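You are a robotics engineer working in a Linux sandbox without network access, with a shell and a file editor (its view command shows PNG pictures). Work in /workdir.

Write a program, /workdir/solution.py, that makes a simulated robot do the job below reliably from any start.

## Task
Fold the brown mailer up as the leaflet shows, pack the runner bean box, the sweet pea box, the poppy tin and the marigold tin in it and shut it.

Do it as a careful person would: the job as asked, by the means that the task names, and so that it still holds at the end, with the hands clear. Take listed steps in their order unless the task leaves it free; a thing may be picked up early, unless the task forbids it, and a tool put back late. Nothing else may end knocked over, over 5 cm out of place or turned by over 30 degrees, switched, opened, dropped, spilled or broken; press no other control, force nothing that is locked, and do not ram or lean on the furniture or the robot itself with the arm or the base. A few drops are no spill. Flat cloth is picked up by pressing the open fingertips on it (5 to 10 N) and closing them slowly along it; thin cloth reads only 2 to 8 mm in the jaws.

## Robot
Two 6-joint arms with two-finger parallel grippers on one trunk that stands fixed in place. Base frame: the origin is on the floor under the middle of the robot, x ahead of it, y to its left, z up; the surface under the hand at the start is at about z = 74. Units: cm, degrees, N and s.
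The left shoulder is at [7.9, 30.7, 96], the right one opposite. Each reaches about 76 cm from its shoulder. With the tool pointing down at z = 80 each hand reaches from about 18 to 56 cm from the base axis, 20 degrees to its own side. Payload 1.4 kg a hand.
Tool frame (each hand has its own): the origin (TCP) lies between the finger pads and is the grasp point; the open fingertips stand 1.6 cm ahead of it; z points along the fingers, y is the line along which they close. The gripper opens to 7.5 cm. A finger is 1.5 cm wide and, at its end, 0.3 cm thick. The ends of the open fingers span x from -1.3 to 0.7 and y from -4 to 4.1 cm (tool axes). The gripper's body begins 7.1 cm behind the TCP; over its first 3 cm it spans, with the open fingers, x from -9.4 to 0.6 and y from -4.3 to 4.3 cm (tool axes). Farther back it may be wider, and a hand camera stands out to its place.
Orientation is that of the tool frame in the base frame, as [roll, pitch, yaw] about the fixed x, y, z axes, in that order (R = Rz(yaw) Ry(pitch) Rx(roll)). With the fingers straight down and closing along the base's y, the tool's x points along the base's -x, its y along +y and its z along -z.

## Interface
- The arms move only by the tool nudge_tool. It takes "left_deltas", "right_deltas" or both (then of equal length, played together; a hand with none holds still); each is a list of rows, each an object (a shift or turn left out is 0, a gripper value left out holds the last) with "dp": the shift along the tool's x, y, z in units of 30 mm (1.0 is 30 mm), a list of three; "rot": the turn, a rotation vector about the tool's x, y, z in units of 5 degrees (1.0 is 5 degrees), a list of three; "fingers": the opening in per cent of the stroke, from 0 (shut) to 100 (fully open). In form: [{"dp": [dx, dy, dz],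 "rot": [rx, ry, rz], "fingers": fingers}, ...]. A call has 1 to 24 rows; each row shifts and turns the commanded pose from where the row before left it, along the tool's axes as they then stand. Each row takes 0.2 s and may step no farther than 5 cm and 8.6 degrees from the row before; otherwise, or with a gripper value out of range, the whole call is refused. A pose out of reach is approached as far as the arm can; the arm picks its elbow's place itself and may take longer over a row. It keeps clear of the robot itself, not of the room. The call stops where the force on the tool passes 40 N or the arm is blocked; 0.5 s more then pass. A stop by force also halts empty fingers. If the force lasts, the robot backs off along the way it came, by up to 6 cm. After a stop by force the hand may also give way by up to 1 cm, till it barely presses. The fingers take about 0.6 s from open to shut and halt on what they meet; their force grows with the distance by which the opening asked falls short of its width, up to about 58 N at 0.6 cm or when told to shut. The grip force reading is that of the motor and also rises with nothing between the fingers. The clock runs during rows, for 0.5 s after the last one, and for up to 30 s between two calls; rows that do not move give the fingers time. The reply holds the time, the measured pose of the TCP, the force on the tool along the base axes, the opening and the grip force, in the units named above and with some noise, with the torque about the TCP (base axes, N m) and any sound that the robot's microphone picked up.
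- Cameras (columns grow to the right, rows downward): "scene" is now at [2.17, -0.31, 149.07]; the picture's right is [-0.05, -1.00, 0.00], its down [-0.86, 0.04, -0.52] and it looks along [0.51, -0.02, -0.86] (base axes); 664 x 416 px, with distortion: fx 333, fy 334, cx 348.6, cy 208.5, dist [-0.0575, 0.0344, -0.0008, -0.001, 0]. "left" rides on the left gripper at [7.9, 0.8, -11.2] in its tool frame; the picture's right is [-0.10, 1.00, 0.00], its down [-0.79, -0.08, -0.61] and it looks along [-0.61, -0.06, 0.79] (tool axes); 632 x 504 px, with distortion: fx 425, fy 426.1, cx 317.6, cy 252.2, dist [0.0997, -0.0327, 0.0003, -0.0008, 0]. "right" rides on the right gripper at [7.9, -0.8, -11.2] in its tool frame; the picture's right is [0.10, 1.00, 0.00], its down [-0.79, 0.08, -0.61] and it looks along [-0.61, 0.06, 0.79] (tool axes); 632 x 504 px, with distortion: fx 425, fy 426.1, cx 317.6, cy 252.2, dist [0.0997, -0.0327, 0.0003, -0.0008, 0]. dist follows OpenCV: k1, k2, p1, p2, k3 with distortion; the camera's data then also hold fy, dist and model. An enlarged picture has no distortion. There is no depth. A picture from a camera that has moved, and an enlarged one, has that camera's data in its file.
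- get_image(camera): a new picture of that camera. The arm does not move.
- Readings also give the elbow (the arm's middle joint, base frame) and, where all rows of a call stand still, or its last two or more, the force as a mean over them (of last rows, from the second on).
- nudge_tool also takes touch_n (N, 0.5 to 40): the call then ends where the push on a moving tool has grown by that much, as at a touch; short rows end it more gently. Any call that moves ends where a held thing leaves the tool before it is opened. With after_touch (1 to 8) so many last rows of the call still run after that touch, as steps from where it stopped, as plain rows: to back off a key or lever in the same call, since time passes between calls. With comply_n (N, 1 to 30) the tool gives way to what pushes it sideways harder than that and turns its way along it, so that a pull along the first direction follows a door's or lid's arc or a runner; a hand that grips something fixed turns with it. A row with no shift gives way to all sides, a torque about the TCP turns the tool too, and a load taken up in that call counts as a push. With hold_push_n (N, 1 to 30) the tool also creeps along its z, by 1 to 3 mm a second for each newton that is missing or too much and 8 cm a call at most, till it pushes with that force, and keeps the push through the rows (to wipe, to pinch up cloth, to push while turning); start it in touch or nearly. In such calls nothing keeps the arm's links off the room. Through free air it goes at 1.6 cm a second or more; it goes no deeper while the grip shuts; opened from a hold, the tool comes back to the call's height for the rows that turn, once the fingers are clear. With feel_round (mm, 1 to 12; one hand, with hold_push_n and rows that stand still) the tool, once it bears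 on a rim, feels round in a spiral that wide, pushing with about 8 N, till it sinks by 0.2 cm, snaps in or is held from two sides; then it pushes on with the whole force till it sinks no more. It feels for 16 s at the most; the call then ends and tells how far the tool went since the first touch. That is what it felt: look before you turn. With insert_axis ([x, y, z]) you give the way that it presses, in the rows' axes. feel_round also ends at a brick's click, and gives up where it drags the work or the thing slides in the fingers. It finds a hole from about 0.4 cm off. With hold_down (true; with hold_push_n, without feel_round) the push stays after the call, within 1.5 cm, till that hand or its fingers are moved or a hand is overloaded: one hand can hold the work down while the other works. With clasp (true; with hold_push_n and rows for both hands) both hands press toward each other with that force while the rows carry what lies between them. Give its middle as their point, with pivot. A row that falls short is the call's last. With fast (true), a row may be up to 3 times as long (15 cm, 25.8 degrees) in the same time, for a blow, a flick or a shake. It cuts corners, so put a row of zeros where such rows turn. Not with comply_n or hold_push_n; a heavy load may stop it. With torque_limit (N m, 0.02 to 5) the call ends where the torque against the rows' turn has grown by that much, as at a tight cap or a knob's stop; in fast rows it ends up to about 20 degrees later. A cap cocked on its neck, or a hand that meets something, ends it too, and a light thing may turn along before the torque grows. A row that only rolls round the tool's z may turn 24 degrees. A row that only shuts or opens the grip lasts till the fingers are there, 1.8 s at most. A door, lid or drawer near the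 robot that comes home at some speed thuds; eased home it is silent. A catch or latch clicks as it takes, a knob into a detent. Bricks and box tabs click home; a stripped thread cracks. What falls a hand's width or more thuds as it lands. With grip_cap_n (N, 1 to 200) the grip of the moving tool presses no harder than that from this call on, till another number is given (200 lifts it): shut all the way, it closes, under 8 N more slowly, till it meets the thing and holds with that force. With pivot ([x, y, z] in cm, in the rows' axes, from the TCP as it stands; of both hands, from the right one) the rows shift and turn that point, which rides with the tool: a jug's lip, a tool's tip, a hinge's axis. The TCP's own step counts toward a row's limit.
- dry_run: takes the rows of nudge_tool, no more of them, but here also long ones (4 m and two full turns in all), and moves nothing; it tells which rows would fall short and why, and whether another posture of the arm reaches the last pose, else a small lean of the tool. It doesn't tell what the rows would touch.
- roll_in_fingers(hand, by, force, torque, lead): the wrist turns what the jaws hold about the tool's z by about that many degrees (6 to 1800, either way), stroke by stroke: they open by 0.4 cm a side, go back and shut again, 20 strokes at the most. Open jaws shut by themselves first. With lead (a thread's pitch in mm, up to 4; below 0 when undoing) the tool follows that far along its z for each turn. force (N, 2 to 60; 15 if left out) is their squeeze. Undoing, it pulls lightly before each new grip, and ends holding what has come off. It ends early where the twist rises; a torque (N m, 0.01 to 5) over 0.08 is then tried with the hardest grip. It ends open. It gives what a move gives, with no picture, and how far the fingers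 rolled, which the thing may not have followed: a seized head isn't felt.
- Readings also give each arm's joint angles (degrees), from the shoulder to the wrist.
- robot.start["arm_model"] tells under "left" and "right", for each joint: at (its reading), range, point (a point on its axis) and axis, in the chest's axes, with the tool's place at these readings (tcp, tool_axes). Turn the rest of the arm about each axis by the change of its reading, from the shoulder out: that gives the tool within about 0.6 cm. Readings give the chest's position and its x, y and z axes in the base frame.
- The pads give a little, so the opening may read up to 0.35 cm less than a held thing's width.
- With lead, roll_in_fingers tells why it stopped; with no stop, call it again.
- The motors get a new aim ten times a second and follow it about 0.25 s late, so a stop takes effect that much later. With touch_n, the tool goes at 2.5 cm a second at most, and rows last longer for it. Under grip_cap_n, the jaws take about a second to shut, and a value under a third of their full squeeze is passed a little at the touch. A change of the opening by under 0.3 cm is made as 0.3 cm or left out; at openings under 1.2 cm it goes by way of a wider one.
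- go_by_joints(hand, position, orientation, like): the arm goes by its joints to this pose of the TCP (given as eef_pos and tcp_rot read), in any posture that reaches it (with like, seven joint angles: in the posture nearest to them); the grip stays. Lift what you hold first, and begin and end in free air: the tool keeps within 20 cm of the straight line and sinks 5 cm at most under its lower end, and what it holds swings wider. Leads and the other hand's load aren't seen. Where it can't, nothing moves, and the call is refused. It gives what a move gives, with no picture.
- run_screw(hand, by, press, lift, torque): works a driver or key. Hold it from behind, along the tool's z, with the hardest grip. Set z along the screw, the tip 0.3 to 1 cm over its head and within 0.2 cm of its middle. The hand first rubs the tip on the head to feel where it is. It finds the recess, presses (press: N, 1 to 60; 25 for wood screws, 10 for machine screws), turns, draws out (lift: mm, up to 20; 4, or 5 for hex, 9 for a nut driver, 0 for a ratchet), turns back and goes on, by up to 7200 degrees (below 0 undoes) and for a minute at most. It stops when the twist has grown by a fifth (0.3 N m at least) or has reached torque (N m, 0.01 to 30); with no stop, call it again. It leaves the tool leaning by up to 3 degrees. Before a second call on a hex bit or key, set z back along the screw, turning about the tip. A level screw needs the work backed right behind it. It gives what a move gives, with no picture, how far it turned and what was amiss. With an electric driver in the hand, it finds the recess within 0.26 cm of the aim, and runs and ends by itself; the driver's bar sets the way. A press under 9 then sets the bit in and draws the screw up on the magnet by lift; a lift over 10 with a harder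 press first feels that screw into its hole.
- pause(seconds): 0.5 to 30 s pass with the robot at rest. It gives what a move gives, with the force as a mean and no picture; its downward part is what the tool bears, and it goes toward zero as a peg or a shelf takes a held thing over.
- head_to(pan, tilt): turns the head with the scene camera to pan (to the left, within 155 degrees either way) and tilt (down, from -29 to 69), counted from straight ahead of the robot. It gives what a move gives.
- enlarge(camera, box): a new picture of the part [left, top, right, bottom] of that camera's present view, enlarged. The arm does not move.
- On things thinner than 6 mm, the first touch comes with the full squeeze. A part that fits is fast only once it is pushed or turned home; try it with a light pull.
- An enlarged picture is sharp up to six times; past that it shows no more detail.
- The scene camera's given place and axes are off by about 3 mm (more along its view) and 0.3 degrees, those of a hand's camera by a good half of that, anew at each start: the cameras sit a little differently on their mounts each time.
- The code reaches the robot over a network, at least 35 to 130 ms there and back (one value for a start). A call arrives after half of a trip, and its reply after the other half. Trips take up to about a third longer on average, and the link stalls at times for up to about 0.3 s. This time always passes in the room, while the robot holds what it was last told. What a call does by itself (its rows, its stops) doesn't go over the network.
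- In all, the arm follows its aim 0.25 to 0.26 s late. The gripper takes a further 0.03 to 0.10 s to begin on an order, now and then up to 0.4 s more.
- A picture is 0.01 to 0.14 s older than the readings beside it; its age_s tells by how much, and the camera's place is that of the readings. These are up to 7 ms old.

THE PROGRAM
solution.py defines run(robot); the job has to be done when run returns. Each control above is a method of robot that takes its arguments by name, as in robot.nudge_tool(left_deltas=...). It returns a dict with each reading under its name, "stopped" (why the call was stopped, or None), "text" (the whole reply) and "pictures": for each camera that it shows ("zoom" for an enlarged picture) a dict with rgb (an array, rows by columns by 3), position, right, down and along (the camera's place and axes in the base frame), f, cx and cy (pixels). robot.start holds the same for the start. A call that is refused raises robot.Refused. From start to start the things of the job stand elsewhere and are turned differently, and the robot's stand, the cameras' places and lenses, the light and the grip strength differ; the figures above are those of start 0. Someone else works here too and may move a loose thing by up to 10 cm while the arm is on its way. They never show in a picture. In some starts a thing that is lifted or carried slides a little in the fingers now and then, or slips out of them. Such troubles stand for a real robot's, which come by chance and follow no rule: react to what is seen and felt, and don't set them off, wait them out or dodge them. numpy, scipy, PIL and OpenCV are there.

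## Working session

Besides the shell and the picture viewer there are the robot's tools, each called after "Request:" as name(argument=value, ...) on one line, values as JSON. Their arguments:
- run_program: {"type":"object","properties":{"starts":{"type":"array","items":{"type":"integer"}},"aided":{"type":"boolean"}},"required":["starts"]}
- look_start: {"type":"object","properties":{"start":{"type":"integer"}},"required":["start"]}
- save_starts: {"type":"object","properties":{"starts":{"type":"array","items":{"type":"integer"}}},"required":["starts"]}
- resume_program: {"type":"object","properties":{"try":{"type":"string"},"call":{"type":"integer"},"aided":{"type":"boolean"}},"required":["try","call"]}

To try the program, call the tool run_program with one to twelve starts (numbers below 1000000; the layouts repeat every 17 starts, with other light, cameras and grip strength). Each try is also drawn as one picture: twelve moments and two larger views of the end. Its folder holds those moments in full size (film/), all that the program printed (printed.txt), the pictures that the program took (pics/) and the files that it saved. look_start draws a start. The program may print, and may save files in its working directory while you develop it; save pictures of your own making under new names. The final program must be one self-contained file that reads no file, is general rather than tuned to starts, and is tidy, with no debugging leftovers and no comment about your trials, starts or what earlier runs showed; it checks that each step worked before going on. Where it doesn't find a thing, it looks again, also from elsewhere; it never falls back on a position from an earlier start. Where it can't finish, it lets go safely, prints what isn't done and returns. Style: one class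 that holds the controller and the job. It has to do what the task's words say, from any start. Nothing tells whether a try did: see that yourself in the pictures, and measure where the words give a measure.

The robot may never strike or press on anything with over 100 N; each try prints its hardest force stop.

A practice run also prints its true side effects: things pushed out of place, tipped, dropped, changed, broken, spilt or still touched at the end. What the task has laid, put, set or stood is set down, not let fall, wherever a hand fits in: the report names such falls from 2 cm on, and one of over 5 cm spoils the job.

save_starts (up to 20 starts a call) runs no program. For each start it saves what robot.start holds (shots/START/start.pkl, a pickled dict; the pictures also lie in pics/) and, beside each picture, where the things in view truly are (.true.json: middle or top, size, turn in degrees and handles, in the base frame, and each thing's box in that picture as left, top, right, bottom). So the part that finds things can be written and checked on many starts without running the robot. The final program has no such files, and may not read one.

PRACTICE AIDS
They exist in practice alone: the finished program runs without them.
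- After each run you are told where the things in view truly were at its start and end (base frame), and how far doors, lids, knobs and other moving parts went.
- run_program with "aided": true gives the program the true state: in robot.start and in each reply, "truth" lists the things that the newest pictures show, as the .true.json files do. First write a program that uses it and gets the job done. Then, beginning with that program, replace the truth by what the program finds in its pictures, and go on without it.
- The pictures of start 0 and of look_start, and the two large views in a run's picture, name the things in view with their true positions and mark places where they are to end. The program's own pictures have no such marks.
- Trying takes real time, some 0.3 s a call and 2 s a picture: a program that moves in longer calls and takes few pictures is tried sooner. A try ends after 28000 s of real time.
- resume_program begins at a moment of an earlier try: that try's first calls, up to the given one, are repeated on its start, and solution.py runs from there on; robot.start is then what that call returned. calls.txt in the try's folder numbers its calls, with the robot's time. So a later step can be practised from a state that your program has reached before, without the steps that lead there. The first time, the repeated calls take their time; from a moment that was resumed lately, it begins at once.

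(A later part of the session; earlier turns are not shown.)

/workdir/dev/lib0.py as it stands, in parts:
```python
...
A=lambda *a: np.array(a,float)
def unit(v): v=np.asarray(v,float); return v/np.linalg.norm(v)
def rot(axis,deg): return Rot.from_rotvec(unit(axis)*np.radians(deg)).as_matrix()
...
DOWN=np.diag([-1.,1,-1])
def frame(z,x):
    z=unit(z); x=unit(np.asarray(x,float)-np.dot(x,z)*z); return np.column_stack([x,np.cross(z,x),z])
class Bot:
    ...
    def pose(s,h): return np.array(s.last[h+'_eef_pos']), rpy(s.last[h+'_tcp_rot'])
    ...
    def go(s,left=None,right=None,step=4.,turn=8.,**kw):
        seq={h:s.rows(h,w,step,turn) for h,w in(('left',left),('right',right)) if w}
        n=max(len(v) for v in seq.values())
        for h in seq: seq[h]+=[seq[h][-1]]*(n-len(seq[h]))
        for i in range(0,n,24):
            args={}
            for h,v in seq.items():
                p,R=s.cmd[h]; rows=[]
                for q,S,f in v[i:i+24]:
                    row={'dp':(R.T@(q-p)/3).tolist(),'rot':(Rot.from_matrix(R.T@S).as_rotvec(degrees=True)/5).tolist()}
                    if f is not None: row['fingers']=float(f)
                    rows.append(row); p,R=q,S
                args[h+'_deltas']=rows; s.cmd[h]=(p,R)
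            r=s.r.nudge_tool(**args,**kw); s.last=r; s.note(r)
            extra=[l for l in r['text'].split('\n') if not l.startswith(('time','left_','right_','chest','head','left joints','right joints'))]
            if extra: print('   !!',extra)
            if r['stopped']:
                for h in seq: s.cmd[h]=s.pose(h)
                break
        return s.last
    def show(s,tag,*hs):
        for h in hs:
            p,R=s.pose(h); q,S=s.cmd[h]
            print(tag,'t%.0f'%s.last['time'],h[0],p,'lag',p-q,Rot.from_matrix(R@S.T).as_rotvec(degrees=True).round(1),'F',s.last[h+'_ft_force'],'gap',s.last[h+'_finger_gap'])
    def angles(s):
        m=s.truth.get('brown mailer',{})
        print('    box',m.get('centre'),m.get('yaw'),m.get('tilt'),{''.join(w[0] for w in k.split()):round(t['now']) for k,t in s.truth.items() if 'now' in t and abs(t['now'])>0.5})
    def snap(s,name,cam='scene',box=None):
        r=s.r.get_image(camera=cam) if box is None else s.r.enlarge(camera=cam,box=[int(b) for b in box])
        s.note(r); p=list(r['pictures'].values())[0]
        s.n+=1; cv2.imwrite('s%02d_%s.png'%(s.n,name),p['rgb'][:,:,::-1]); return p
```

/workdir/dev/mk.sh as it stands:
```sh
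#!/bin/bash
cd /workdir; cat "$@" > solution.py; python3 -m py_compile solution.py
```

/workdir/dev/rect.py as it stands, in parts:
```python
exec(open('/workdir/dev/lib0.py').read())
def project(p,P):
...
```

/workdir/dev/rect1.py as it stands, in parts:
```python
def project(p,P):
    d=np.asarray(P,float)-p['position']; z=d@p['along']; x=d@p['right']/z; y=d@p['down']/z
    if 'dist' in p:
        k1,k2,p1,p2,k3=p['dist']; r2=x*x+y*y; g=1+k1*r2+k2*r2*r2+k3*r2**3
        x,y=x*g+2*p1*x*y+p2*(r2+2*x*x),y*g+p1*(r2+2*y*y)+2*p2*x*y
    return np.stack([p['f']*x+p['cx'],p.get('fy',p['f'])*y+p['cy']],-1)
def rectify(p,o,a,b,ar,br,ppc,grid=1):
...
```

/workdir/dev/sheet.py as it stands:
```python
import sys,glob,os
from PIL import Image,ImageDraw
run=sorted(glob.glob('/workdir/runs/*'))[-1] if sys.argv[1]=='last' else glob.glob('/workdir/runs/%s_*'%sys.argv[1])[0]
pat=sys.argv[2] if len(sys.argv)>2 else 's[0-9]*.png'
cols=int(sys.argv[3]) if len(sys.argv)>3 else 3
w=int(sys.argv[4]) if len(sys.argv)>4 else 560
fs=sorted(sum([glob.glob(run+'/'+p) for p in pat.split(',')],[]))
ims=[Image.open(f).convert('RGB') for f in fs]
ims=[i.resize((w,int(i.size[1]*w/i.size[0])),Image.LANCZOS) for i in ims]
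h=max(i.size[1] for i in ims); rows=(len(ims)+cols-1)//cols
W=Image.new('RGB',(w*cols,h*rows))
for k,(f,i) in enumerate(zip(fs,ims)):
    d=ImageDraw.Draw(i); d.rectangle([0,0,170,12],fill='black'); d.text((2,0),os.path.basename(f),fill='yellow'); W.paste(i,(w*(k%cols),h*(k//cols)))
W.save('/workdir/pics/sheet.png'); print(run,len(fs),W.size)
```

View /workdir/pics/a.png

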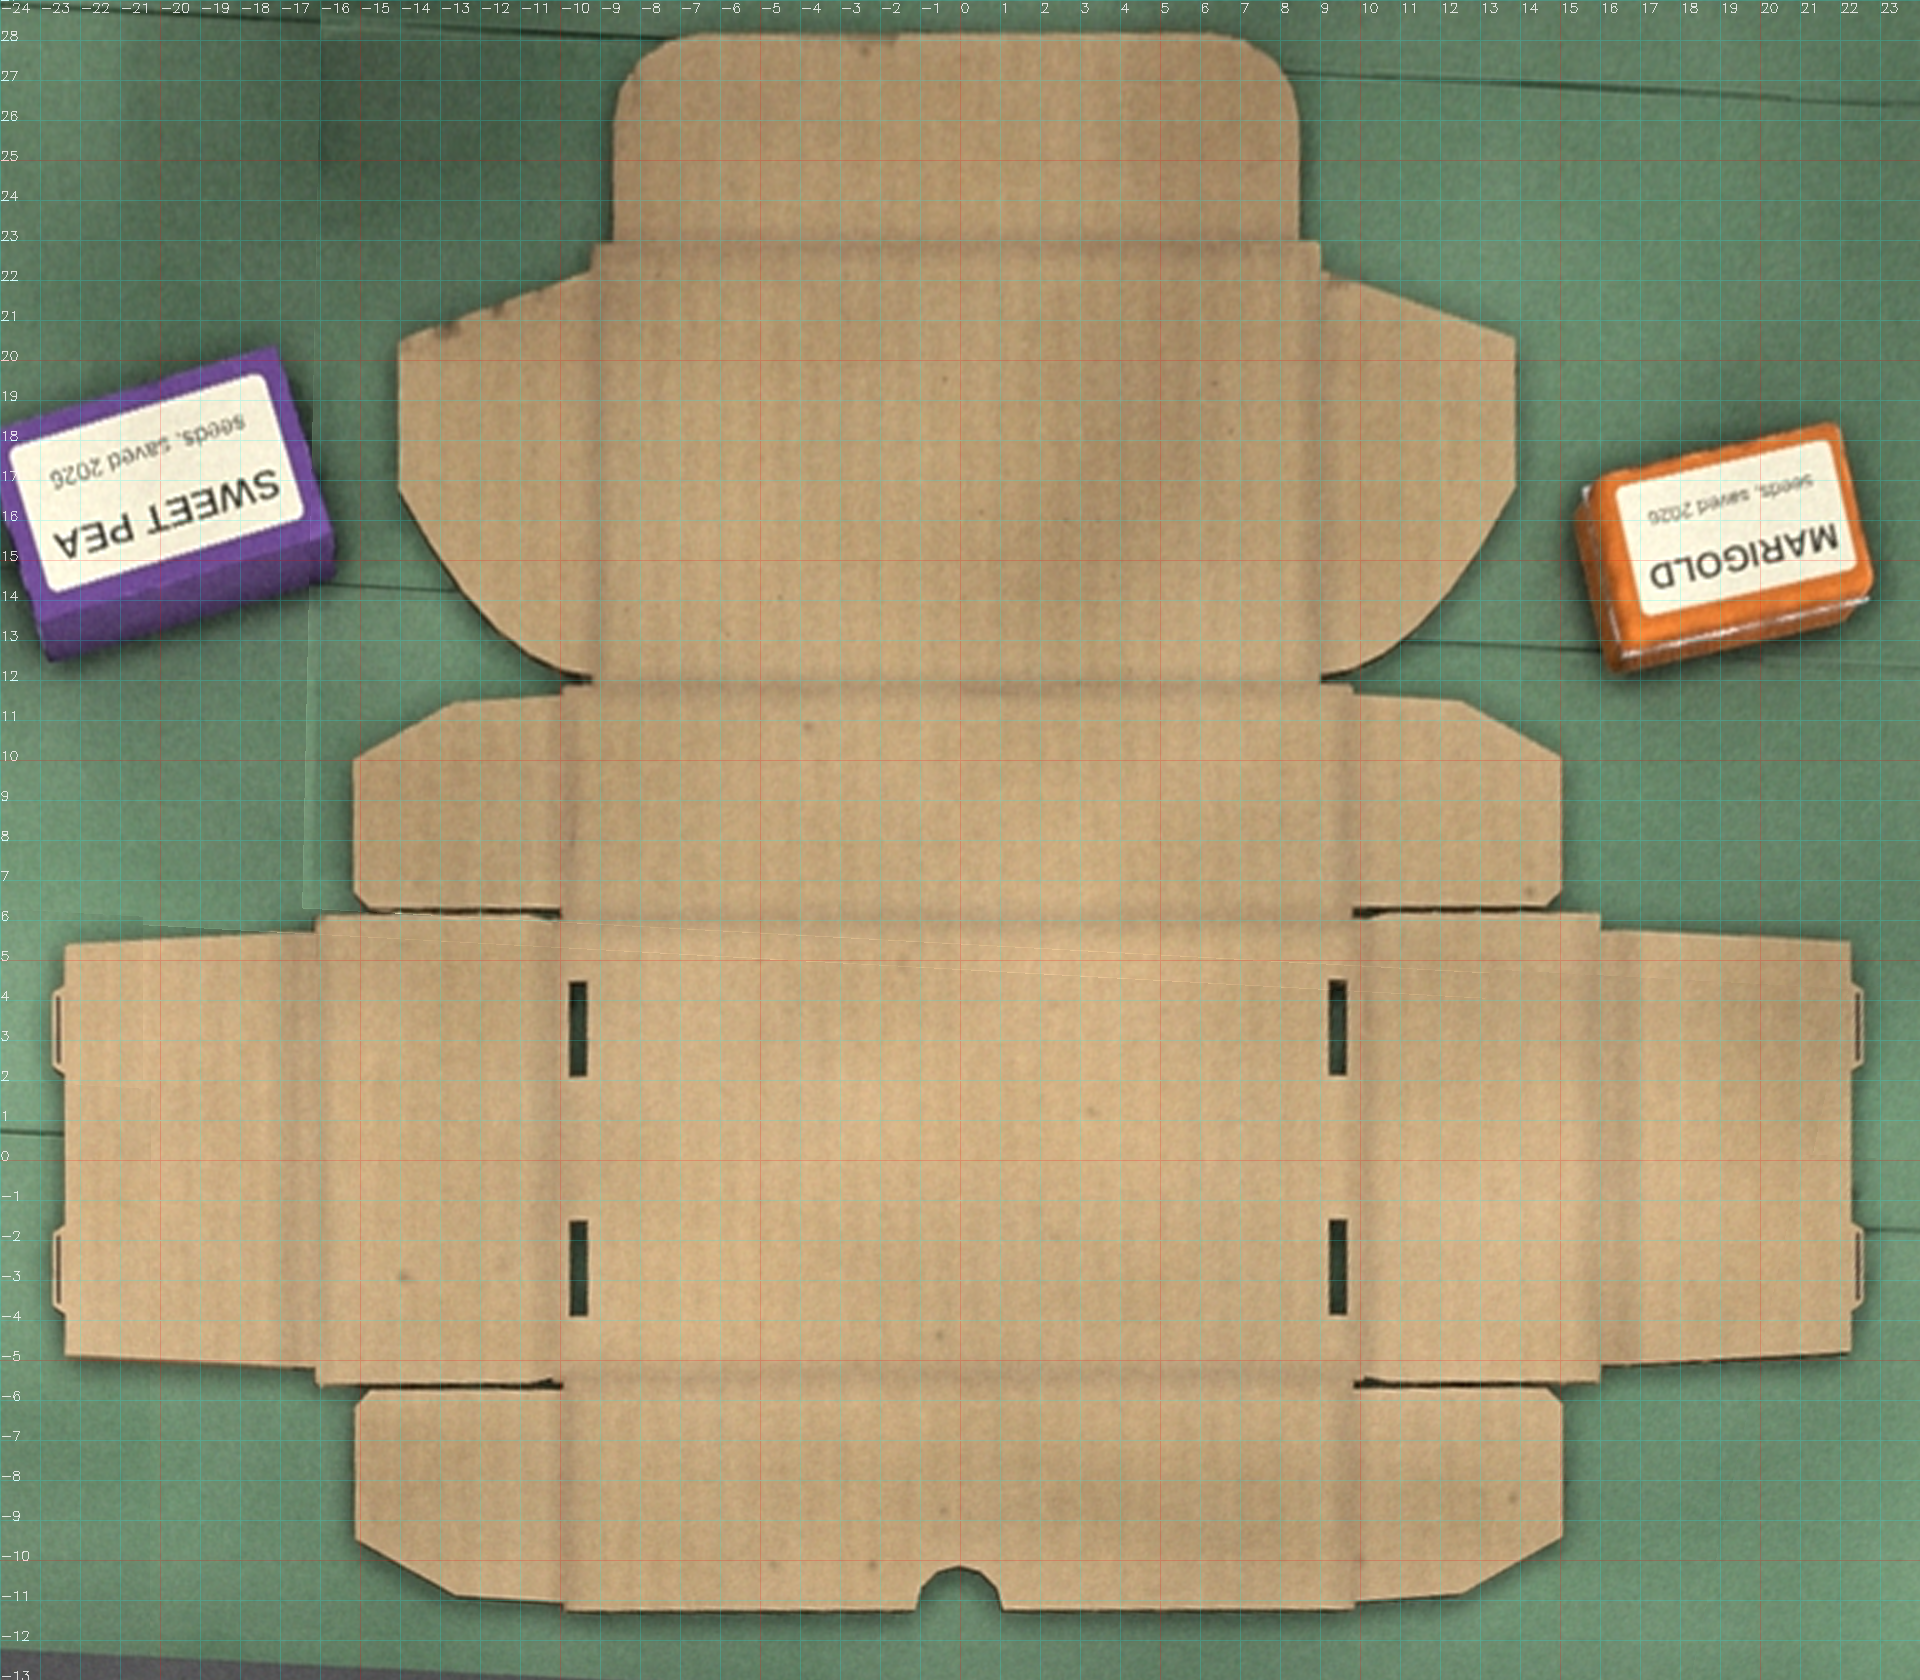

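```bash
cd /workdir
cat > dev/x0.py <<'EOF'
class Ex(Bot):
    def mailer(s):
        m=s.truth['brown mailer']; s.c=A(*m['centre'][:2],74); s.M=rot(Z,m['yaw'])
    def P(s,u,v,z=0): return s.c+s.M@A(u,v,z)
    def tcp(s,tip,R): return tip-R@A(-.2,0,1.6)
    def tip(s,h): p,R=s.pose(h); return p+R@A(-.2,0,1.6)
    def touch(s,h,d=3,n=4):
        p,R=s.cmd[h]; s.go(**{h:[(p-d*Z,R)]},step=.25,touch_n=n); s.show('touch',h); print('   tipz',s.tip(h)[2], s.last['stopped']); return s.tip(h)[2]
    def look(s,name,w=60,at=None):
        p0=s.p0; q=project(p0,s.P(0,0,3) if at is None else at); return s.snap(name,box=[q[0]-w*1.6,q[1]-w,q[0]+w*1.6,q[1]+w])
EOF
cat > dev/e3.py <<'EOF'
def run(robot):
    b=Ex(robot); robot.head_to(pan=0,tilt=66)
    b.go(left=[(A(30,35,95),DOWN,0)],right=[(A(30,-35,95),DOWN,0)])
    b.p0=b.snap('all'); b.mailer(); U,V=b.M[:,0],b.M[:,1]
    RL=rot(X,-25)@rot(Z,-30)@DOWN
    b.go(left=[(b.tcp(b.P(-3,0,10),RL),RL),(b.tcp(b.P(-3,0,2),RL),RL)]); b.touch('left')
    p,R=b.cmd['left']; b.go(left=[(p-.4*Z,R)]); b.show('hold','left')
    R=frame(-Z*np.cos(.6)-U*np.sin(.6),-V)
    b.go(right=[(b.tcp(b.P(24.5,0,10),R),R),(b.tcp(b.P(24.5,0,2),R),R)]); z=b.touch('right')-74
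    b.look('a',40,b.P(16,0,2))
    for u in (23.5,23,22.5,22,21.5,21,20.5):
        b.go(right=[(b.tcp(b.P(u,0,z-.1),R),R)],step=.3); b.show('u%.1f'%u,'right'); b.angles()
    b.look('b',40,b.P(16,0,2))
    for u,h in ((20.3,.4),(20,1),(19.5,2),(18.5,3),(17,4),(15,5)):
        b.go(right=[(b.tcp(b.P(u,0,z+h),R),R)],step=.3); b.show('u%.1f'%u,'right'); b.angles()
    b.look('c',40,b.P(16,0,2))
    b.go(right=[(b.tcp(b.P(24,0,z+5),R),R)],step=2); b.angles()
    b.look('d',40,b.P(16,0,2))
EOF
dev/mk.sh dev/lib0.py dev/rect1.py dev/x0.py dev/e3.py
```

```text
(no output)
```

Request:
run_program(starts=[9], aided=true)

```text
start 9: the program ran to its end; ended at 33 s after 26 calls; force stops 0; side effects: seed mailer is still touched; picture: runs/006_start9/film.png
truly, at the start (base frame, cm): brown mailer middle [31.3, -0.2, 74.1], turned -99.0 degrees; runner bean box middle [32.8, 36.5, 75.0], turned 43.0 degrees; brown mailer inside top [31.7, -0.3, 74.3], turned -99.0 degrees; sweet pea box middle [48.8, 18.0, 74.9], turned -130.0 degrees; poppy tin middle [40.0, -32.6, 74.8], turned -169.0 degrees; marigold tin middle [39.7, -22.1, 74.8], turned -69.0 degrees; brown mailer right back ear middle [37.6, -13.7, 74.1], turned to 0.0 degrees (shut 90.0, open 0.0); brown mailer right wall top middle [28.6, -16.3, 74.1], turned to 0.0 degrees (shut 90.0, open 0.0); brown mailer right outer wall middle [29.1, -13.1, 74.1], turned to -0.0 degrees (shut 90.0, open 0.0); brown mailer right inner wall middle [28.1, -19.4, 74.1], turned to 0.0 degrees (shut 90.0, open 0.0); brown mailer right lid wing middle [46.3, -14.0, 74.1], turned to 0.0 degrees (shut 90.0, open 0.0); brown mailer back wall middle [39.7, -1.7, 74.1], turned to -0.0 degrees (shut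 90.0, open 0.0); brown mailer right front ear middle [21.0, -10.9, 74.1], turned to -0.0 degrees (shut 90.0, open 0.0); brown mailer lid middle [48.0, -3.0, 74.1], turned to -0.0 degrees (shut 90.0, open 0.0); brown mailer front wall middle [22.9, 1.2, 74.1], turned to 0.0 degrees (shut 90.0, open 0.0); brown mailer tuck flap middle [55.9, -4.4, 74.1], turned to -0.0 degrees (shut 90.0, open 0.0)
truly, at the end (base frame, cm): brown mailer middle [31.3, -0.3, 74.1], turned -99.0 degrees; runner bean box middle [32.8, 36.5, 75.0], turned 43.0 degrees; brown mailer inside top [31.7, -0.3, 74.3], turned -99.0 degrees; sweet pea box middle [48.8, 18.0, 74.9], turned -130.0 degrees; poppy tin middle [40.0, -32.6, 74.8], turned -169.0 degrees; marigold tin middle [39.7, -22.1, 74.8], turned -69.0 degrees; brown mailer left outer wall middle [33.4, 12.6, 74.2], turned to 0.0 degrees (shut 90.0, open 0.0); brown mailer front wall middle [22.9, 1.1, 74.2], turned to 0.0 degrees (shut 90.0, open 0.0); brown mailer back wall middle [39.7, -1.7, 74.1], turned to -0.0 degrees (shut 90.0, open 0.0); brown mailer right inner wall middle [28.1, -19.4, 74.2], turned to 0.0 degrees (shut 90.0, open 0.0); brown mailer left front ear middle [25.0, 13.2, 74.2], turned to 0.0 degrees (shut 90.0, open 0.0); brown mailer left back ear middle [41.6, 10.4, 74.2], turned to 0.0 degrees (shut 90.0, open 0.0); brown mailer left wall top middle [34.0, 15.8, 74.2], turned to -0.0 degrees (shut 90.0, open 0.0); brown mailer right wall top middle [28.6, -16.3, 74.2], turned to -0.0 degrees (shut 90.0, open 0.0); brown mailer left inner wall middle [34.5, 18.9, 74.2], turned to -0.0 degrees (shut 90.0, open 0.0); brown mailer right outer wall middle [29.1, -13.1, 74.2], turned to 0.0 degrees (shut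 90.0, open 0.0)
truly, parts that move: brown mailer right back ear turns from 90 (shut) to 0 (open) degrees: 0 at the start, 0 to 0 on the way, 0 at the end; brown mailer right wall top turns from 90 (shut) to 0 (open) degrees: 0 at the start, 0 to 0 on the way, -0 at the end; brown mailer right outer wall turns from 90 (shut) to 0 (open) degrees: -0 at the start, -0 to -0 on the way, 0 at the end; brown mailer right inner wall turns from 90 (shut) to 0 (open) degrees: 0 at the start, 0 to 0 on the way, 0 at the end; brown mailer right lid wing turns from 90 (shut) to 0 (open) degrees: 0 at the start, 0 to 0 on the way, 0 at the end; brown mailer back wall turns from 90 (shut) to 0 (open) degrees: -0 at the start, -0 to -0 on the way, -0 at the end; brown mailer right front ear turns from 90 (shut) to 0 (open) degrees: -0 at the start, -0 to -0 on the way, 0 at the end; brown mailer lid turns from 90 (shut) to 0 (open) degrees: -0 at the start, -0 to -0 on the way, 0 at the end
 76.03] lag [0. 0. 0.] [0. 0. 0.] F [0.7, -1.4, 1.0] gap 0.0
   tipz 74.62292471406556 stopped in row 9 (left hand): the force on the tool changed by as much as was asked; the commanded pose now lies on the row's line, as far along as the tool got
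hold t9 l [31.79  3.53 75.99] lag [0.   0.02 0.36] [-0.1  0.   0.1] F [-0.8, 1.7, 1.9] gap 0.0
   !! ["right hand out of reach, approached as far as the arm can: row 6 (row 6: the arm would meet the robot's body; short by 0.3 cm and 0.0 degrees)"]
touch t13 r [ 27.03 -25.46  77.  ] lag [-0.1  -0.2   2.68] [-0.5  0.6  0.4] F [-0.1, 0.4, 0.6] gap 0.0
   tipz 75.6687301682091 None
u23.5 t16 r [ 27.13 -24.62  79.3 ] lag [-0.15 -0.35  2.41] [-0.5  0.8  0.2] F [1.1, -0.4, 0.0] gap 0.0
    box [31.3, -0.3, 74.1] -99.0 0 {}
u23.0 t17 r [ 27.21 -24.12  79.47] lag [-0.15 -0.34  2.58] [-0.4  1.   0.2] F [-0.8, -0.6, 2.0] gap 0.0
    box [31.3, -0.3, 74.1] -99.0 0 {}
u22.5 t18 r [ 27.34 -23.56  79.52] lag [-0.1  -0.28  2.63] [-0.4  0.9  0.2] F [-0.5, -2.4, 0.9] gap 0.0
    box [31.3, -0.3, 74.1] -99.0 0 {}
u22.0 t19 r [ 27.5  -23.1   79.47] lag [-0.02 -0.31  2.58] [-0.5  0.8  0.2] F [1.0, -0.1, 0.3] gap 0.0
    box [31.3, -0.3, 74.1] -99.0 0 {}
u21.5 t20 r [ 27.52 -22.53  79.55] lag [-0.08 -0.23  2.66] [-0.3  0.9  0.2] F [0.4, -0.7, -2.9] gap 0.0
    box [31.3, -0.3, 74.1] -99.0 0 {}
u21.0 t21 r [ 27.59 -22.02  79.54] lag [-0.09 -0.22  2.65] [-0.3  1.   0.2] F [0.3, -1.3, -0.4] gap 0.0
    box [31.3, -0.3, 74.1] -99.0 0 {}
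u20.5 t22 r [ 27.67 -21.57  79.49] lag [-0.08 -0.26  2.6 ] [-0.2  0.9  0.2] F [0.4, -1.2, -0.3] gap 0.0
    box [31.3, -0.3, 74.1] -99.0 0 {}
u20.3 t23 r [ 27.73 -21.28  79.98] lag [-0.06 -0.17  2.59] [-0.2  0.7  0.2] F [-2.0, 1.8, -0.5] gap 0.0
    box [31.3, -0.3, 74.1] -99.0 0 {}
u20.0 t24 r [ 27.69 -21.01  80.67] lag [-0.14 -0.2   2.68] [-0.2  0.8  0.2] F [0.0, -0.6, -0.9] gap 0.0
    box [31.3, -0.3, 74.1] -99.0 0 {}
u19.5 t25 r [ 27.73 -20.43  81.64] lag [-0.18 -0.11  2.65] [-0.1  0.8  0.2] F [1.1, -0.8, -1.5] gap 0.0
    box [31.3, -0.3, 74.1] -99.0 0 {}
u18.5 t27 r [ 27.97 -19.42  82.67] lag [-0.1  -0.09  2.68] [0.2 0.8 0.3] F [1.1, -0.8, -1.4] gap 0.0
    box [31.3, -0.3, 74.1] -99.0 0 {}
u17.0 t29 r [ 28.2  -17.89  83.75] lag [-0.1  -0.04  2.76] [0.2 0.7 0.3] F [0.7, 0.2, -0.8] gap 0.0
    box [31.3, -0.3, 74.1] -99.0 0 {}
u15.0 t31 r [ 28.45 -15.9   84.67] lag [-0.16 -0.02  2.68] [0.2 1.1 0.3] F [0.6, 0.4, -1.8] gap 0.0
    box [31.3, -0.3, 74.1] -99.0 0 {}
    box [31.3, -0.3, 74.1] -99.0 0 {}
```

```bash
cd /workdir; python3 dev/sheet.py last 's0[2-9]*.png' 2 600; cat runs/006*/printed.txt | head -20
```

```text
/workdir/runs/006_start9 4 (1200, 750)
   !! ["stopped in row 9 (left hand): the force on the tool changed by as much as was asked; the commanded pose now lies on the row's line, as far along as the tool got"]
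touch t8 l [31.79  3.51 76.03] lag [0. 0. 0.] [0. 0. 0.] F [0.7, -1.4, 1.0] gap 0.0
   tipz 74.62292471406556 stopped in row 9 (left hand): the force on the tool changed by as much as was asked; the commanded pose now lies on the row's line, as far along as the tool got
hold t9 l [31.79  3.53 75.99] lag [0.   0.02 0.36] [-0.1  0.   0.1] F [-0.8, 1.7, 1.9] gap 0.0
   !! ["right hand out of reach, approached as far as the arm can: row 6 (row 6: the arm would meet the robot's body; short by 0.3 cm and 0.0 degrees)"]
touch t13 r [ 27.03 -25.46  77.  ] lag [-0.1  -0.2   2.68] [-0.5  0.6  0.4] F [-0.1, 0.4, 0.6] gap 0.0
   tipz 75.6687301682091 None
u23.5 t16 r [ 27.13 -24.62  79.3 ] lag [-0.15 -0.35  2.41] [-0.5  0.8  0.2] F [1.1, -0.4, 0.0] gap 0.0
    box [31.3, -0.3, 74.1] -99.0 0 {}
u23.0 t17 r [ 27.21 -24.12  79.47] lag [-0.15 -0.34  2.58] [-0.4  1.   0.2] F [-0.8, -0.6, 2.0] gap 0.0
    box [31.3, -0.3, 74.1] -99.0 0 {}
u22.5 t18 r [ 27.34 -23.56  79.52] lag [-0.1  -0.28  2.63] [-0.4  0.9  0.2] F [-0.5, -2.4, 0.9] gap 0.0
    box [31.3, -0.3, 74.1] -99.0 0 {}
u22.0 t19 r [ 27.5  -23.1   79.47] lag [-0.02 -0.31  2.58] [-0.5  0.8  0.2] F [1.0, -0.1, 0.3] gap 0.0
    box [31.3, -0.3, 74.1] -99.0 0 {}
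u21.5 t20 r [ 27.52 -22.53  79.55] lag [-0.08 -0.23  2.66] [-0.3  0.9  0.2] F [0.4, -0.7, -2.9] gap 0.0
    box [31.3, -0.3, 74.1] -99.0 0 {}
u21.0 t21 r [ 27.59 -22.02  79.54] lag [-0.09 -0.22  2.65] [-0.3  1.   0.2] F [0.3, -1.3, -0.4] gap 0.0
    box [31.3, -0.3, 74.1] -99.0 0 {}
u20.5 t22 r [ 27.67 -21.57  79.49] lag [-0.08 -0.26  2.6 ] [-0.2  0.9  0.2] F [0.4, -1.2, -0.3] gap 0.0
```

View /workdir/pics/sheet.png

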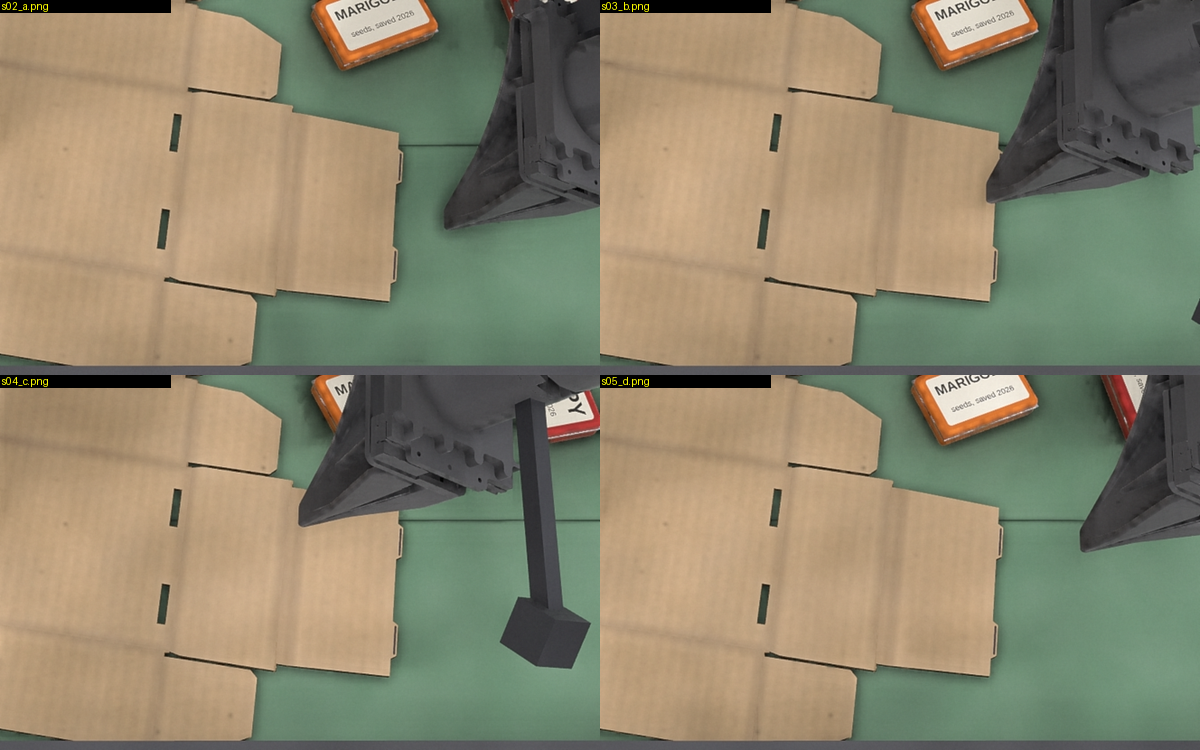

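```bash
cd /workdir; cat > dev/kin.py <<'EOF'
class Arm:
    """Kinematics from robot.start['arm_model']."""
    def __init__(s,start,h):
        m=start['arm_model'][h]; k=[0,1,3,4,5,6]; s.h=h
        s.at=np.array(m['at'])[k]; s.range=np.array(m['range'])[k]
        s.point=np.array(m['point'])[k]+start['chest position']; s.axis=np.array([unit(m['axis'][i]) for i in k])
        s.tcp=np.array(m['tcp'])+start['chest position']; s.R=Rot.from_matrix(np.array(m['tool_axes']).T).as_matrix()
    def fk(s,q):
        R=np.eye(3); t=np.zeros(3); pts=[]; axs=[]
        for i in range(6):
            pts.append(R@s.point[i]+t); axs.append(R@s.axis[i])
            S=cv2.Rodrigues(s.axis[i]*np.radians(q[i]-s.at[i]))[0]
            t=R@(s.point[i]-S@s.point[i])+t; R=R@S
        return R@s.tcp+t,R@s.R,np.array(pts),np.array(axs)
    def ik(s,p,R,q=None):
        q=np.array(s.at if q is None else q,float)
        for it in range(60):
            p1,R1,pts,axs=s.fk(q)
            e=np.r_[p-p1,15*cv2.Rodrigues(R@R1.T)[0].ravel()]
            if np.linalg.norm(e)<.01: break
            J=np.vstack([np.cross(axs,p1-pts).T,15*axs.T])
            d=np.degrees(np.linalg.solve(J.T@J+.3*np.eye(6),J.T@e)); q=q+d*min(1,25/max(abs(d)))
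            q[2]=max(q[2],1)
        return q,np.linalg.norm(e)
    def margin(s,q): return np.min(np.minimum(q-s.range[:,0],s.range[:,1]-q))
EOF
cat > /tmp/a.py <<'EOF'
exec(open('/workdir/dev/lib0.py').read()); exec(open('/workdir/dev/kin.py').read())
st=pickle.load(open('shots/9/start.pkl','rb')); a=Arm(st,'right')
M=rot(Z,-99);U,V=M[:,0],M[:,1]
R=frame(-Z*np.cos(.6)-U*np.sin(.6),-V)
q,e=a.ik(A(27,-25.5,77),R); print(q,e); print(a.fk(q)[2])
print(a.ik(A(27.95,4.73,100.12),frame(Y,-X)))
# table's front edge and leaflet foot in every start
exec(open('/workdir/dev/rect1.py').read())
ims=[]
for s in range(17):
    st=pickle.load(open(f'shots/{s}/start.pkl','rb')); p=st['pictures']['scene']
    im=rectify(p,A(0,0,74),-Y,X,(-70,70),(10,100),3,10); cv2.putText(im,str(s),(200,260),0,.8,(0,255,255),2); ims.append(im)
ims+=[ims[0]*0]*3
cv2.imwrite('pics/a.png',np.vstack([np.hstack(ims[i:i+4]) for i in range(0,20,4)]))
EOF
python3 /tmp/a.py
```

```text
[-12.86  23.66 141.12  17.85  55.71  -4.66] 0.0020498733203687556
[[  6.01 -30.01  91.92]
 [  7.96 -30.45  96.01]
 [ 18.29 -32.81 120.19]
 [ 30.21 -35.53  98.13]
 [ 33.72 -36.33  90.55]
 [ 30.19 -33.49  87.82]]
(array([ 34.5 ,  18.68, 141.07, -69.75,  34.5 ,  90.01]), np.float64(0.0023336087509709265))
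```

View /workdir/pics/a.png

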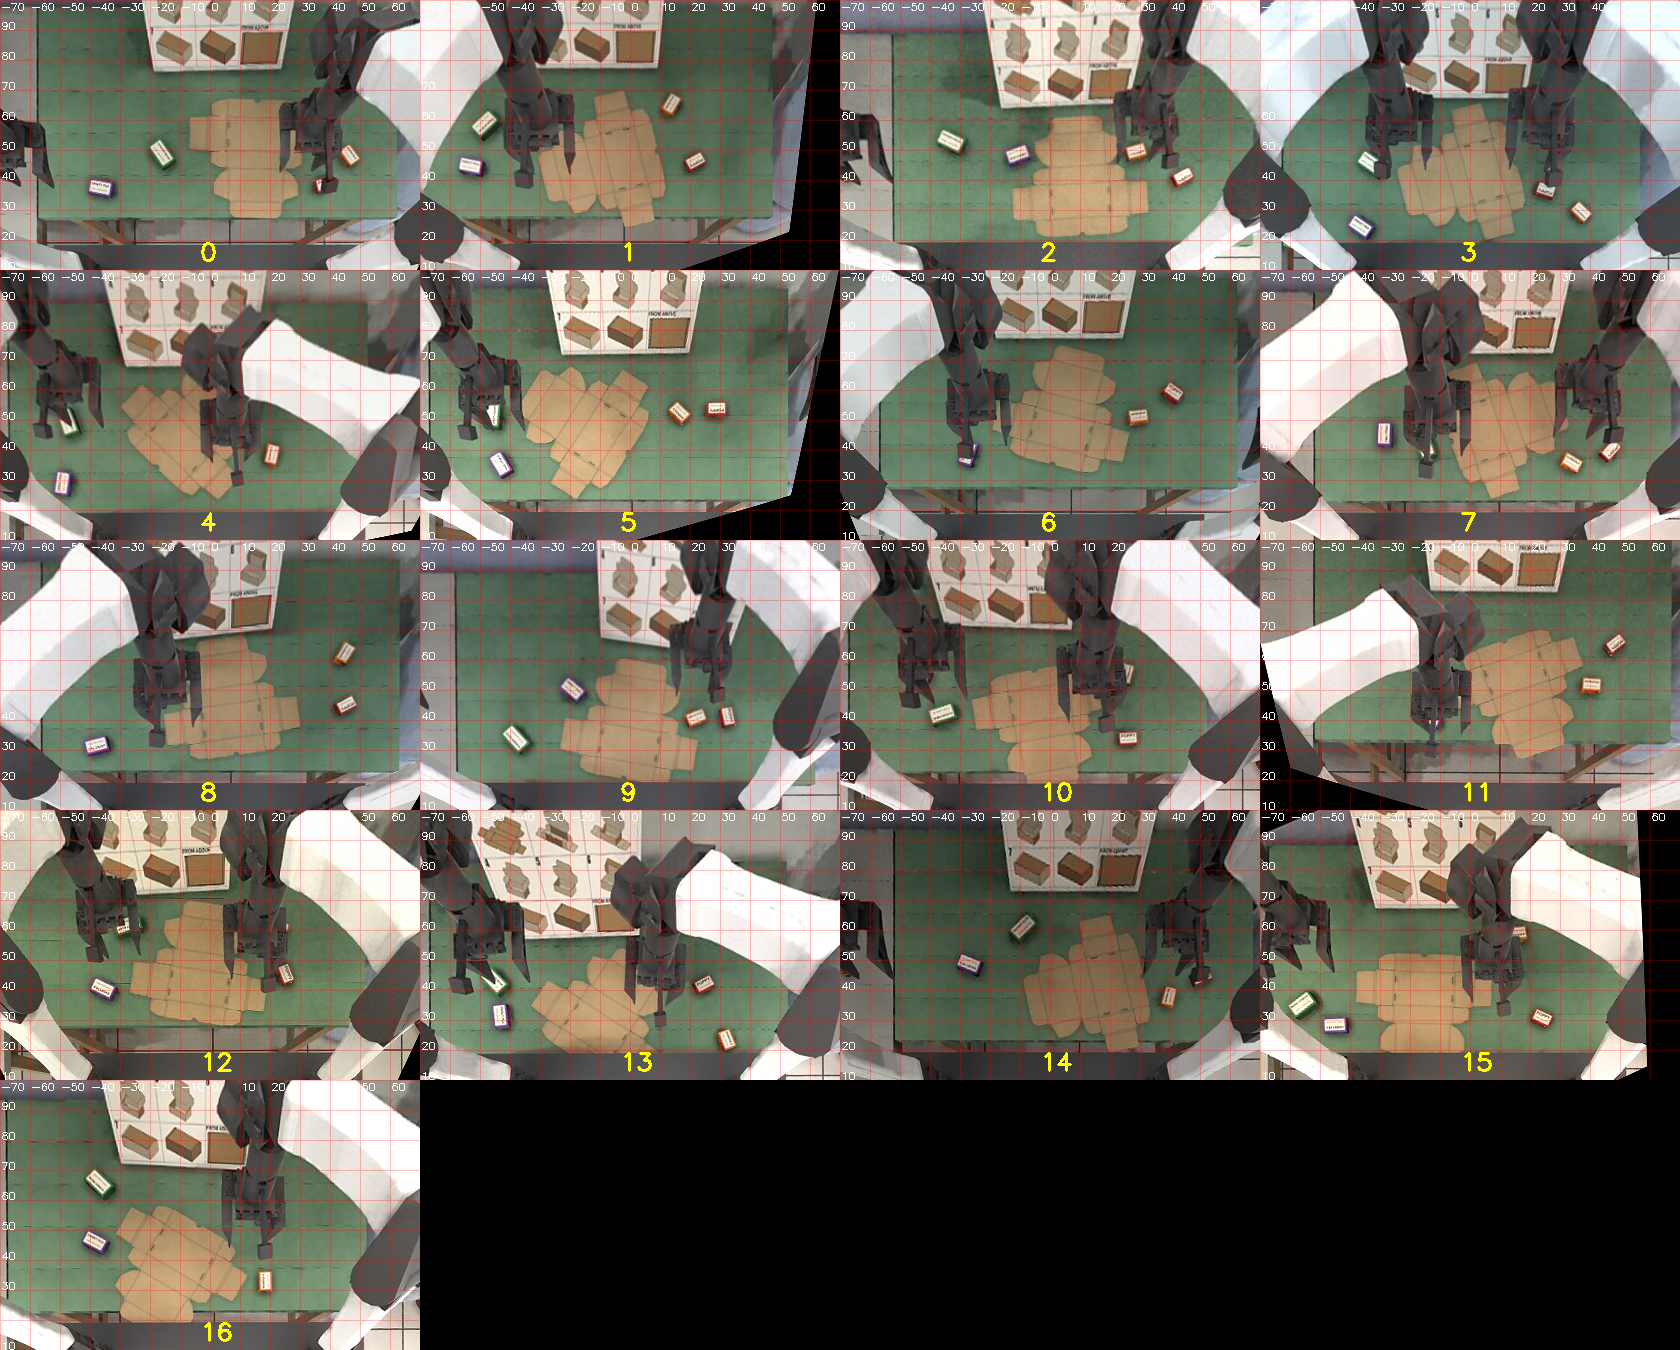

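```bash
cd /workdir
python3 - <<'EOF'
s=open('/workdir/dev/lib0.py').read()
s=s.replace("if r['stopped']:\n","if r['stopped'] or 'out of reach' in r['text']:\n")
s=s.replace("if extra: print('   !!',extra)","extra=[l[:170] for l in extra if 'as much as was asked' not in l]\n            if extra: print('   !!',extra)")
s=s.replace("print(tag,'t%.0f'%s.last['time'],h[0],p,'lag',p-q,Rot.from_matrix(R@S.T).as_rotvec(degrees=True).round(1),'F',s.last[h+'_ft_force'],'gap',s.last[h+'_finger_gap'])","print(tag,h[0],'lag',p-q,'F',s.last[h+'_ft_force'],end=' ')")
open('/workdir/dev/lib0.py','w').write(s)
s=open('/workdir/dev/x0.py').read()
s=s.replace(", s.last['stopped'])",", bool(s.last['stopped']))")
open('/workdir/dev/x0.py','w').write(s)
s=open('/workdir/dev/e3.py').read()
s=s.replace("A(30,35,95)","A(35,35,95)").replace("A(30,-35,95)","A(35,-35,95)")
open('/workdir/dev/e3.py','w').write(s)
EOF
dev/mk.sh dev/lib0.py dev/rect1.py dev/x0.py dev/e3.py
```

```text
(no output)
```

Request:
run_program(starts=[8], aided=true)

```text
start 8: the program ran to its end; ended at 31 s after 26 calls; force stops 0; side effects: none; picture: runs/007_start8/film.png
truly, at the start (base frame, cm): brown mailer middle [39.4, -6.9, 74.1], turned -82.0 degrees; runner bean box middle [50.6, 17.7, 75.0], turned -42.0 degrees; brown mailer inside top [39.8, -6.8, 74.3], turned -82.0 degrees; sweet pea box middle [30.8, 37.5, 74.9], turned 104.0 degrees; poppy tin middle [44.0, -43.9, 74.8], turned 118.0 degrees; marigold tin middle [60.8, -43.6, 74.8], turned -31.0 degrees; brown mailer left front ear middle [29.4, 4.1, 74.1], turned to -0.0 degrees (shut 90.0, open 0.0); brown mailer left wall top middle [37.2, 9.2, 74.1], turned to 0.0 degrees (shut 90.0, open 0.0); brown mailer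 left inner wall middle [36.8, 12.4, 74.1], turned to 0.0 degrees (shut 90.0, open 0.0); brown mailer left outer wall middle [37.7, 6.0, 74.1], turned to -0.0 degrees (shut 90.0, open 0.0); brown mailer front wall middle [31.0, -8.0, 74.1], turned to 0.0 degrees (shut 90.0, open 0.0); brown mailer left back ear middle [46.1, 6.4, 74.1], turned to 0.0 degrees (shut 90.0, open 0.0); brown mailer back wall middle [47.9, -5.7, 74.1], turned to -0.0 degrees (shut 90.0, open 0.0); brown mailer right front ear middle [32.7, -20.1, 74.1], turned to -0.0 degrees (shut 90.0, open 0.0); brown mailer left lid wing middle [54.8, 6.4, 74.1], turned to 0.0 degrees (shut 90.0, open 0.0); brown mailer right inner wall middle [42.0, -26.1, 74.1], turned to 0.0 degrees (shut 90.0, open 0.0)
truly, at the end (base frame, cm): brown mailer middle [39.4, -6.9, 74.1], turned -82.0 degrees; runner bean box middle [50.6, 17.7, 75.0], turned -42.0 degrees; brown mailer inside top [39.8, -6.8, 74.3], turned -82.0 degrees; sweet pea box middle [30.8, 37.5, 74.9], turned 104.0 degrees; poppy tin middle [44.0, -43.9, 74.8], turned 118.0 degrees; marigold tin middle [60.8, -43.6, 74.8], turned -31.0 degrees; brown mailer left outer wall middle [37.7, 6.0, 74.1], turned to -0.0 degrees (shut 90.0, open 0.0); brown mailer front wall middle [31.0, -8.0, 74.1], turned to 0.0 degrees (shut 90.0, open 0.0); brown mailer back wall middle [47.9, -5.7, 74.1], turned to -0.0 degrees (shut 90.0, open 0.0); brown mailer right inner wall middle [42.0, -26.1, 74.1], turned to 0.0 degrees (shut 90.0, open 0.0); brown mailer left front ear middle [29.4, 4.1, 74.1], turned to -0.0 degrees (shut 90.0, open 0.0); brown mailer left back ear middle [46.1, 6.4, 74.1], turned to 0.0 degrees (shut 90.0, open 0.0); brown mailer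 right wall top middle [41.6, -22.9, 74.1], turned to 0.0 degrees (shut 90.0, open 0.0); brown mailer left wall top middle [37.2, 9.2, 74.1], turned to 0.0 degrees (shut 90.0, open 0.0); brown mailer right outer wall middle [41.2, -19.7, 74.1], turned to -0.0 degrees (shut 90.0, open 0.0); brown mailer left inner wall middle [36.8, 12.4, 74.1], turned to 0.0 degrees (shut 90.0, open 0.0)
truly, parts that move: brown mailer left front ear turns from 90 (shut) to 0 (open) degrees: -0 at the start, -0 to -0 on the way, -0 at the end; brown mailer left wall top turns from 90 (shut) to 0 (open) degrees: 0 at the start, 0 to 0 on the way, 0 at the end; brown mailer left inner wall turns from 90 (shut) to 0 (open) degrees: 0 at the start, 0 to 0 on the way, 0 at the end; brown mailer left outer wall turns from 90 (shut) to 0 (open) degrees: -0 at the start, -0 to -0 on the way, -0 at the end; brown mailer front wall turns from 90 (shut) to 0 (open) degrees: 0 at the start, 0 to 0 on the way, 0 at the end; brown mailer left back ear turns from 90 (shut) to 0 (open) degrees: 0 at the start, 0 to 0 on the way, 0 at the end; brown mailer back wall turns from 90 (shut) to 0 (open) degrees: -0 at the start, -0 to -0 on the way, -0 at the end; brown mailer right front ear turns from 90 (shut) to 0 (open) degrees: -0 at the start, -0 to -0 on the way, -0 at the end
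touch l lag [0. 0. 0.] F [0.2, -0.8, -0.3]    tipz 75.50011828992538 True
hold l lag [ 0.06 -0.04  0.32] F [1.4, -1.4, 0.9] touch r lag [0. 0. 0.] F [0.5, 0.5, -0.2]    tipz 76.21475641686314 True
u23.5 r lag [-0.28 -0.21 -0.12] F [-2.2, -0.9, 0.9]     box [39.4, -6.9, 74.1] -82.0 0 {}
u23.0 r lag [-0.29 -0.25 -0.11] F [1.1, -0.9, 0.8]     box [39.4, -6.9, 74.1] -82.0 0 {}
u22.5 r lag [-0.3  -0.23 -0.08] F [2.0, -1.0, 0.8]     box [39.4, -6.9, 74.1] -82.0 0 {}
u22.0 r lag [-0.3  -0.29 -0.12] F [0.7, -0.3, -0.4]     box [39.4, -6.9, 74.1] -82.0 0 {}
u21.5 r lag [-0.21 -0.38  0.  ] F [1.5, -0.2, 0.3]     box [39.4, -6.9, 74.1] -82.0 0 {}
u21.0 r lag [-0.31 -0.3   0.03] F [2.1, -0.7, 0.3]     box [39.4, -6.9, 74.1] -82.0 0 {}
u20.5 r lag [-0.29 -0.29 -0.02] F [0.4, -0.7, -0.7]     box [39.4, -6.9, 74.1] -82.0 0 {}
u20.3 r lag [-0.06 -0.25 -0.1 ] F [1.6, -0.3, 0.0]     box [39.4, -6.9, 74.1] -82.0 0 {}
u20.0 r lag [-0.06 -0.34 -0.19] F [1.1, 0.0, -0.8]     box [39.4, -6.9, 74.1] -82.0 0 {}
u19.5 r lag [-0.01 -0.39 -0.18] F [1.3, -0.9, 0.1]     box [39.4, -6.9, 74.1] -82.0 0 {}
u18.5 r lag [-0.17 -0.25 -0.13] F [3.2, -1.4, -1.7]     box [39.4, -6.9, 74.1] -82.0 0 {}
u17.0 r lag [-0.15 -0.22 -0.07] F [5.0, -2.3, -2.0]     box [39.4, -6.9, 74.1] -82.0 0 {}
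u15.0 r lag [-0.25 -0.24 -0.06] F [0.7, -0.7, -0.2]     box [39.4, -6.9, 74.1] -82.0 0 {}
    box [39.4, -6.9, 74.1] -82.0 0 {}
```

```bash
cd /workdir; python3 dev/sheet.py last 's0[2-9]*.png' 2 500
```

```text
/workdir/runs/007_start8 4 (1000, 624)
```

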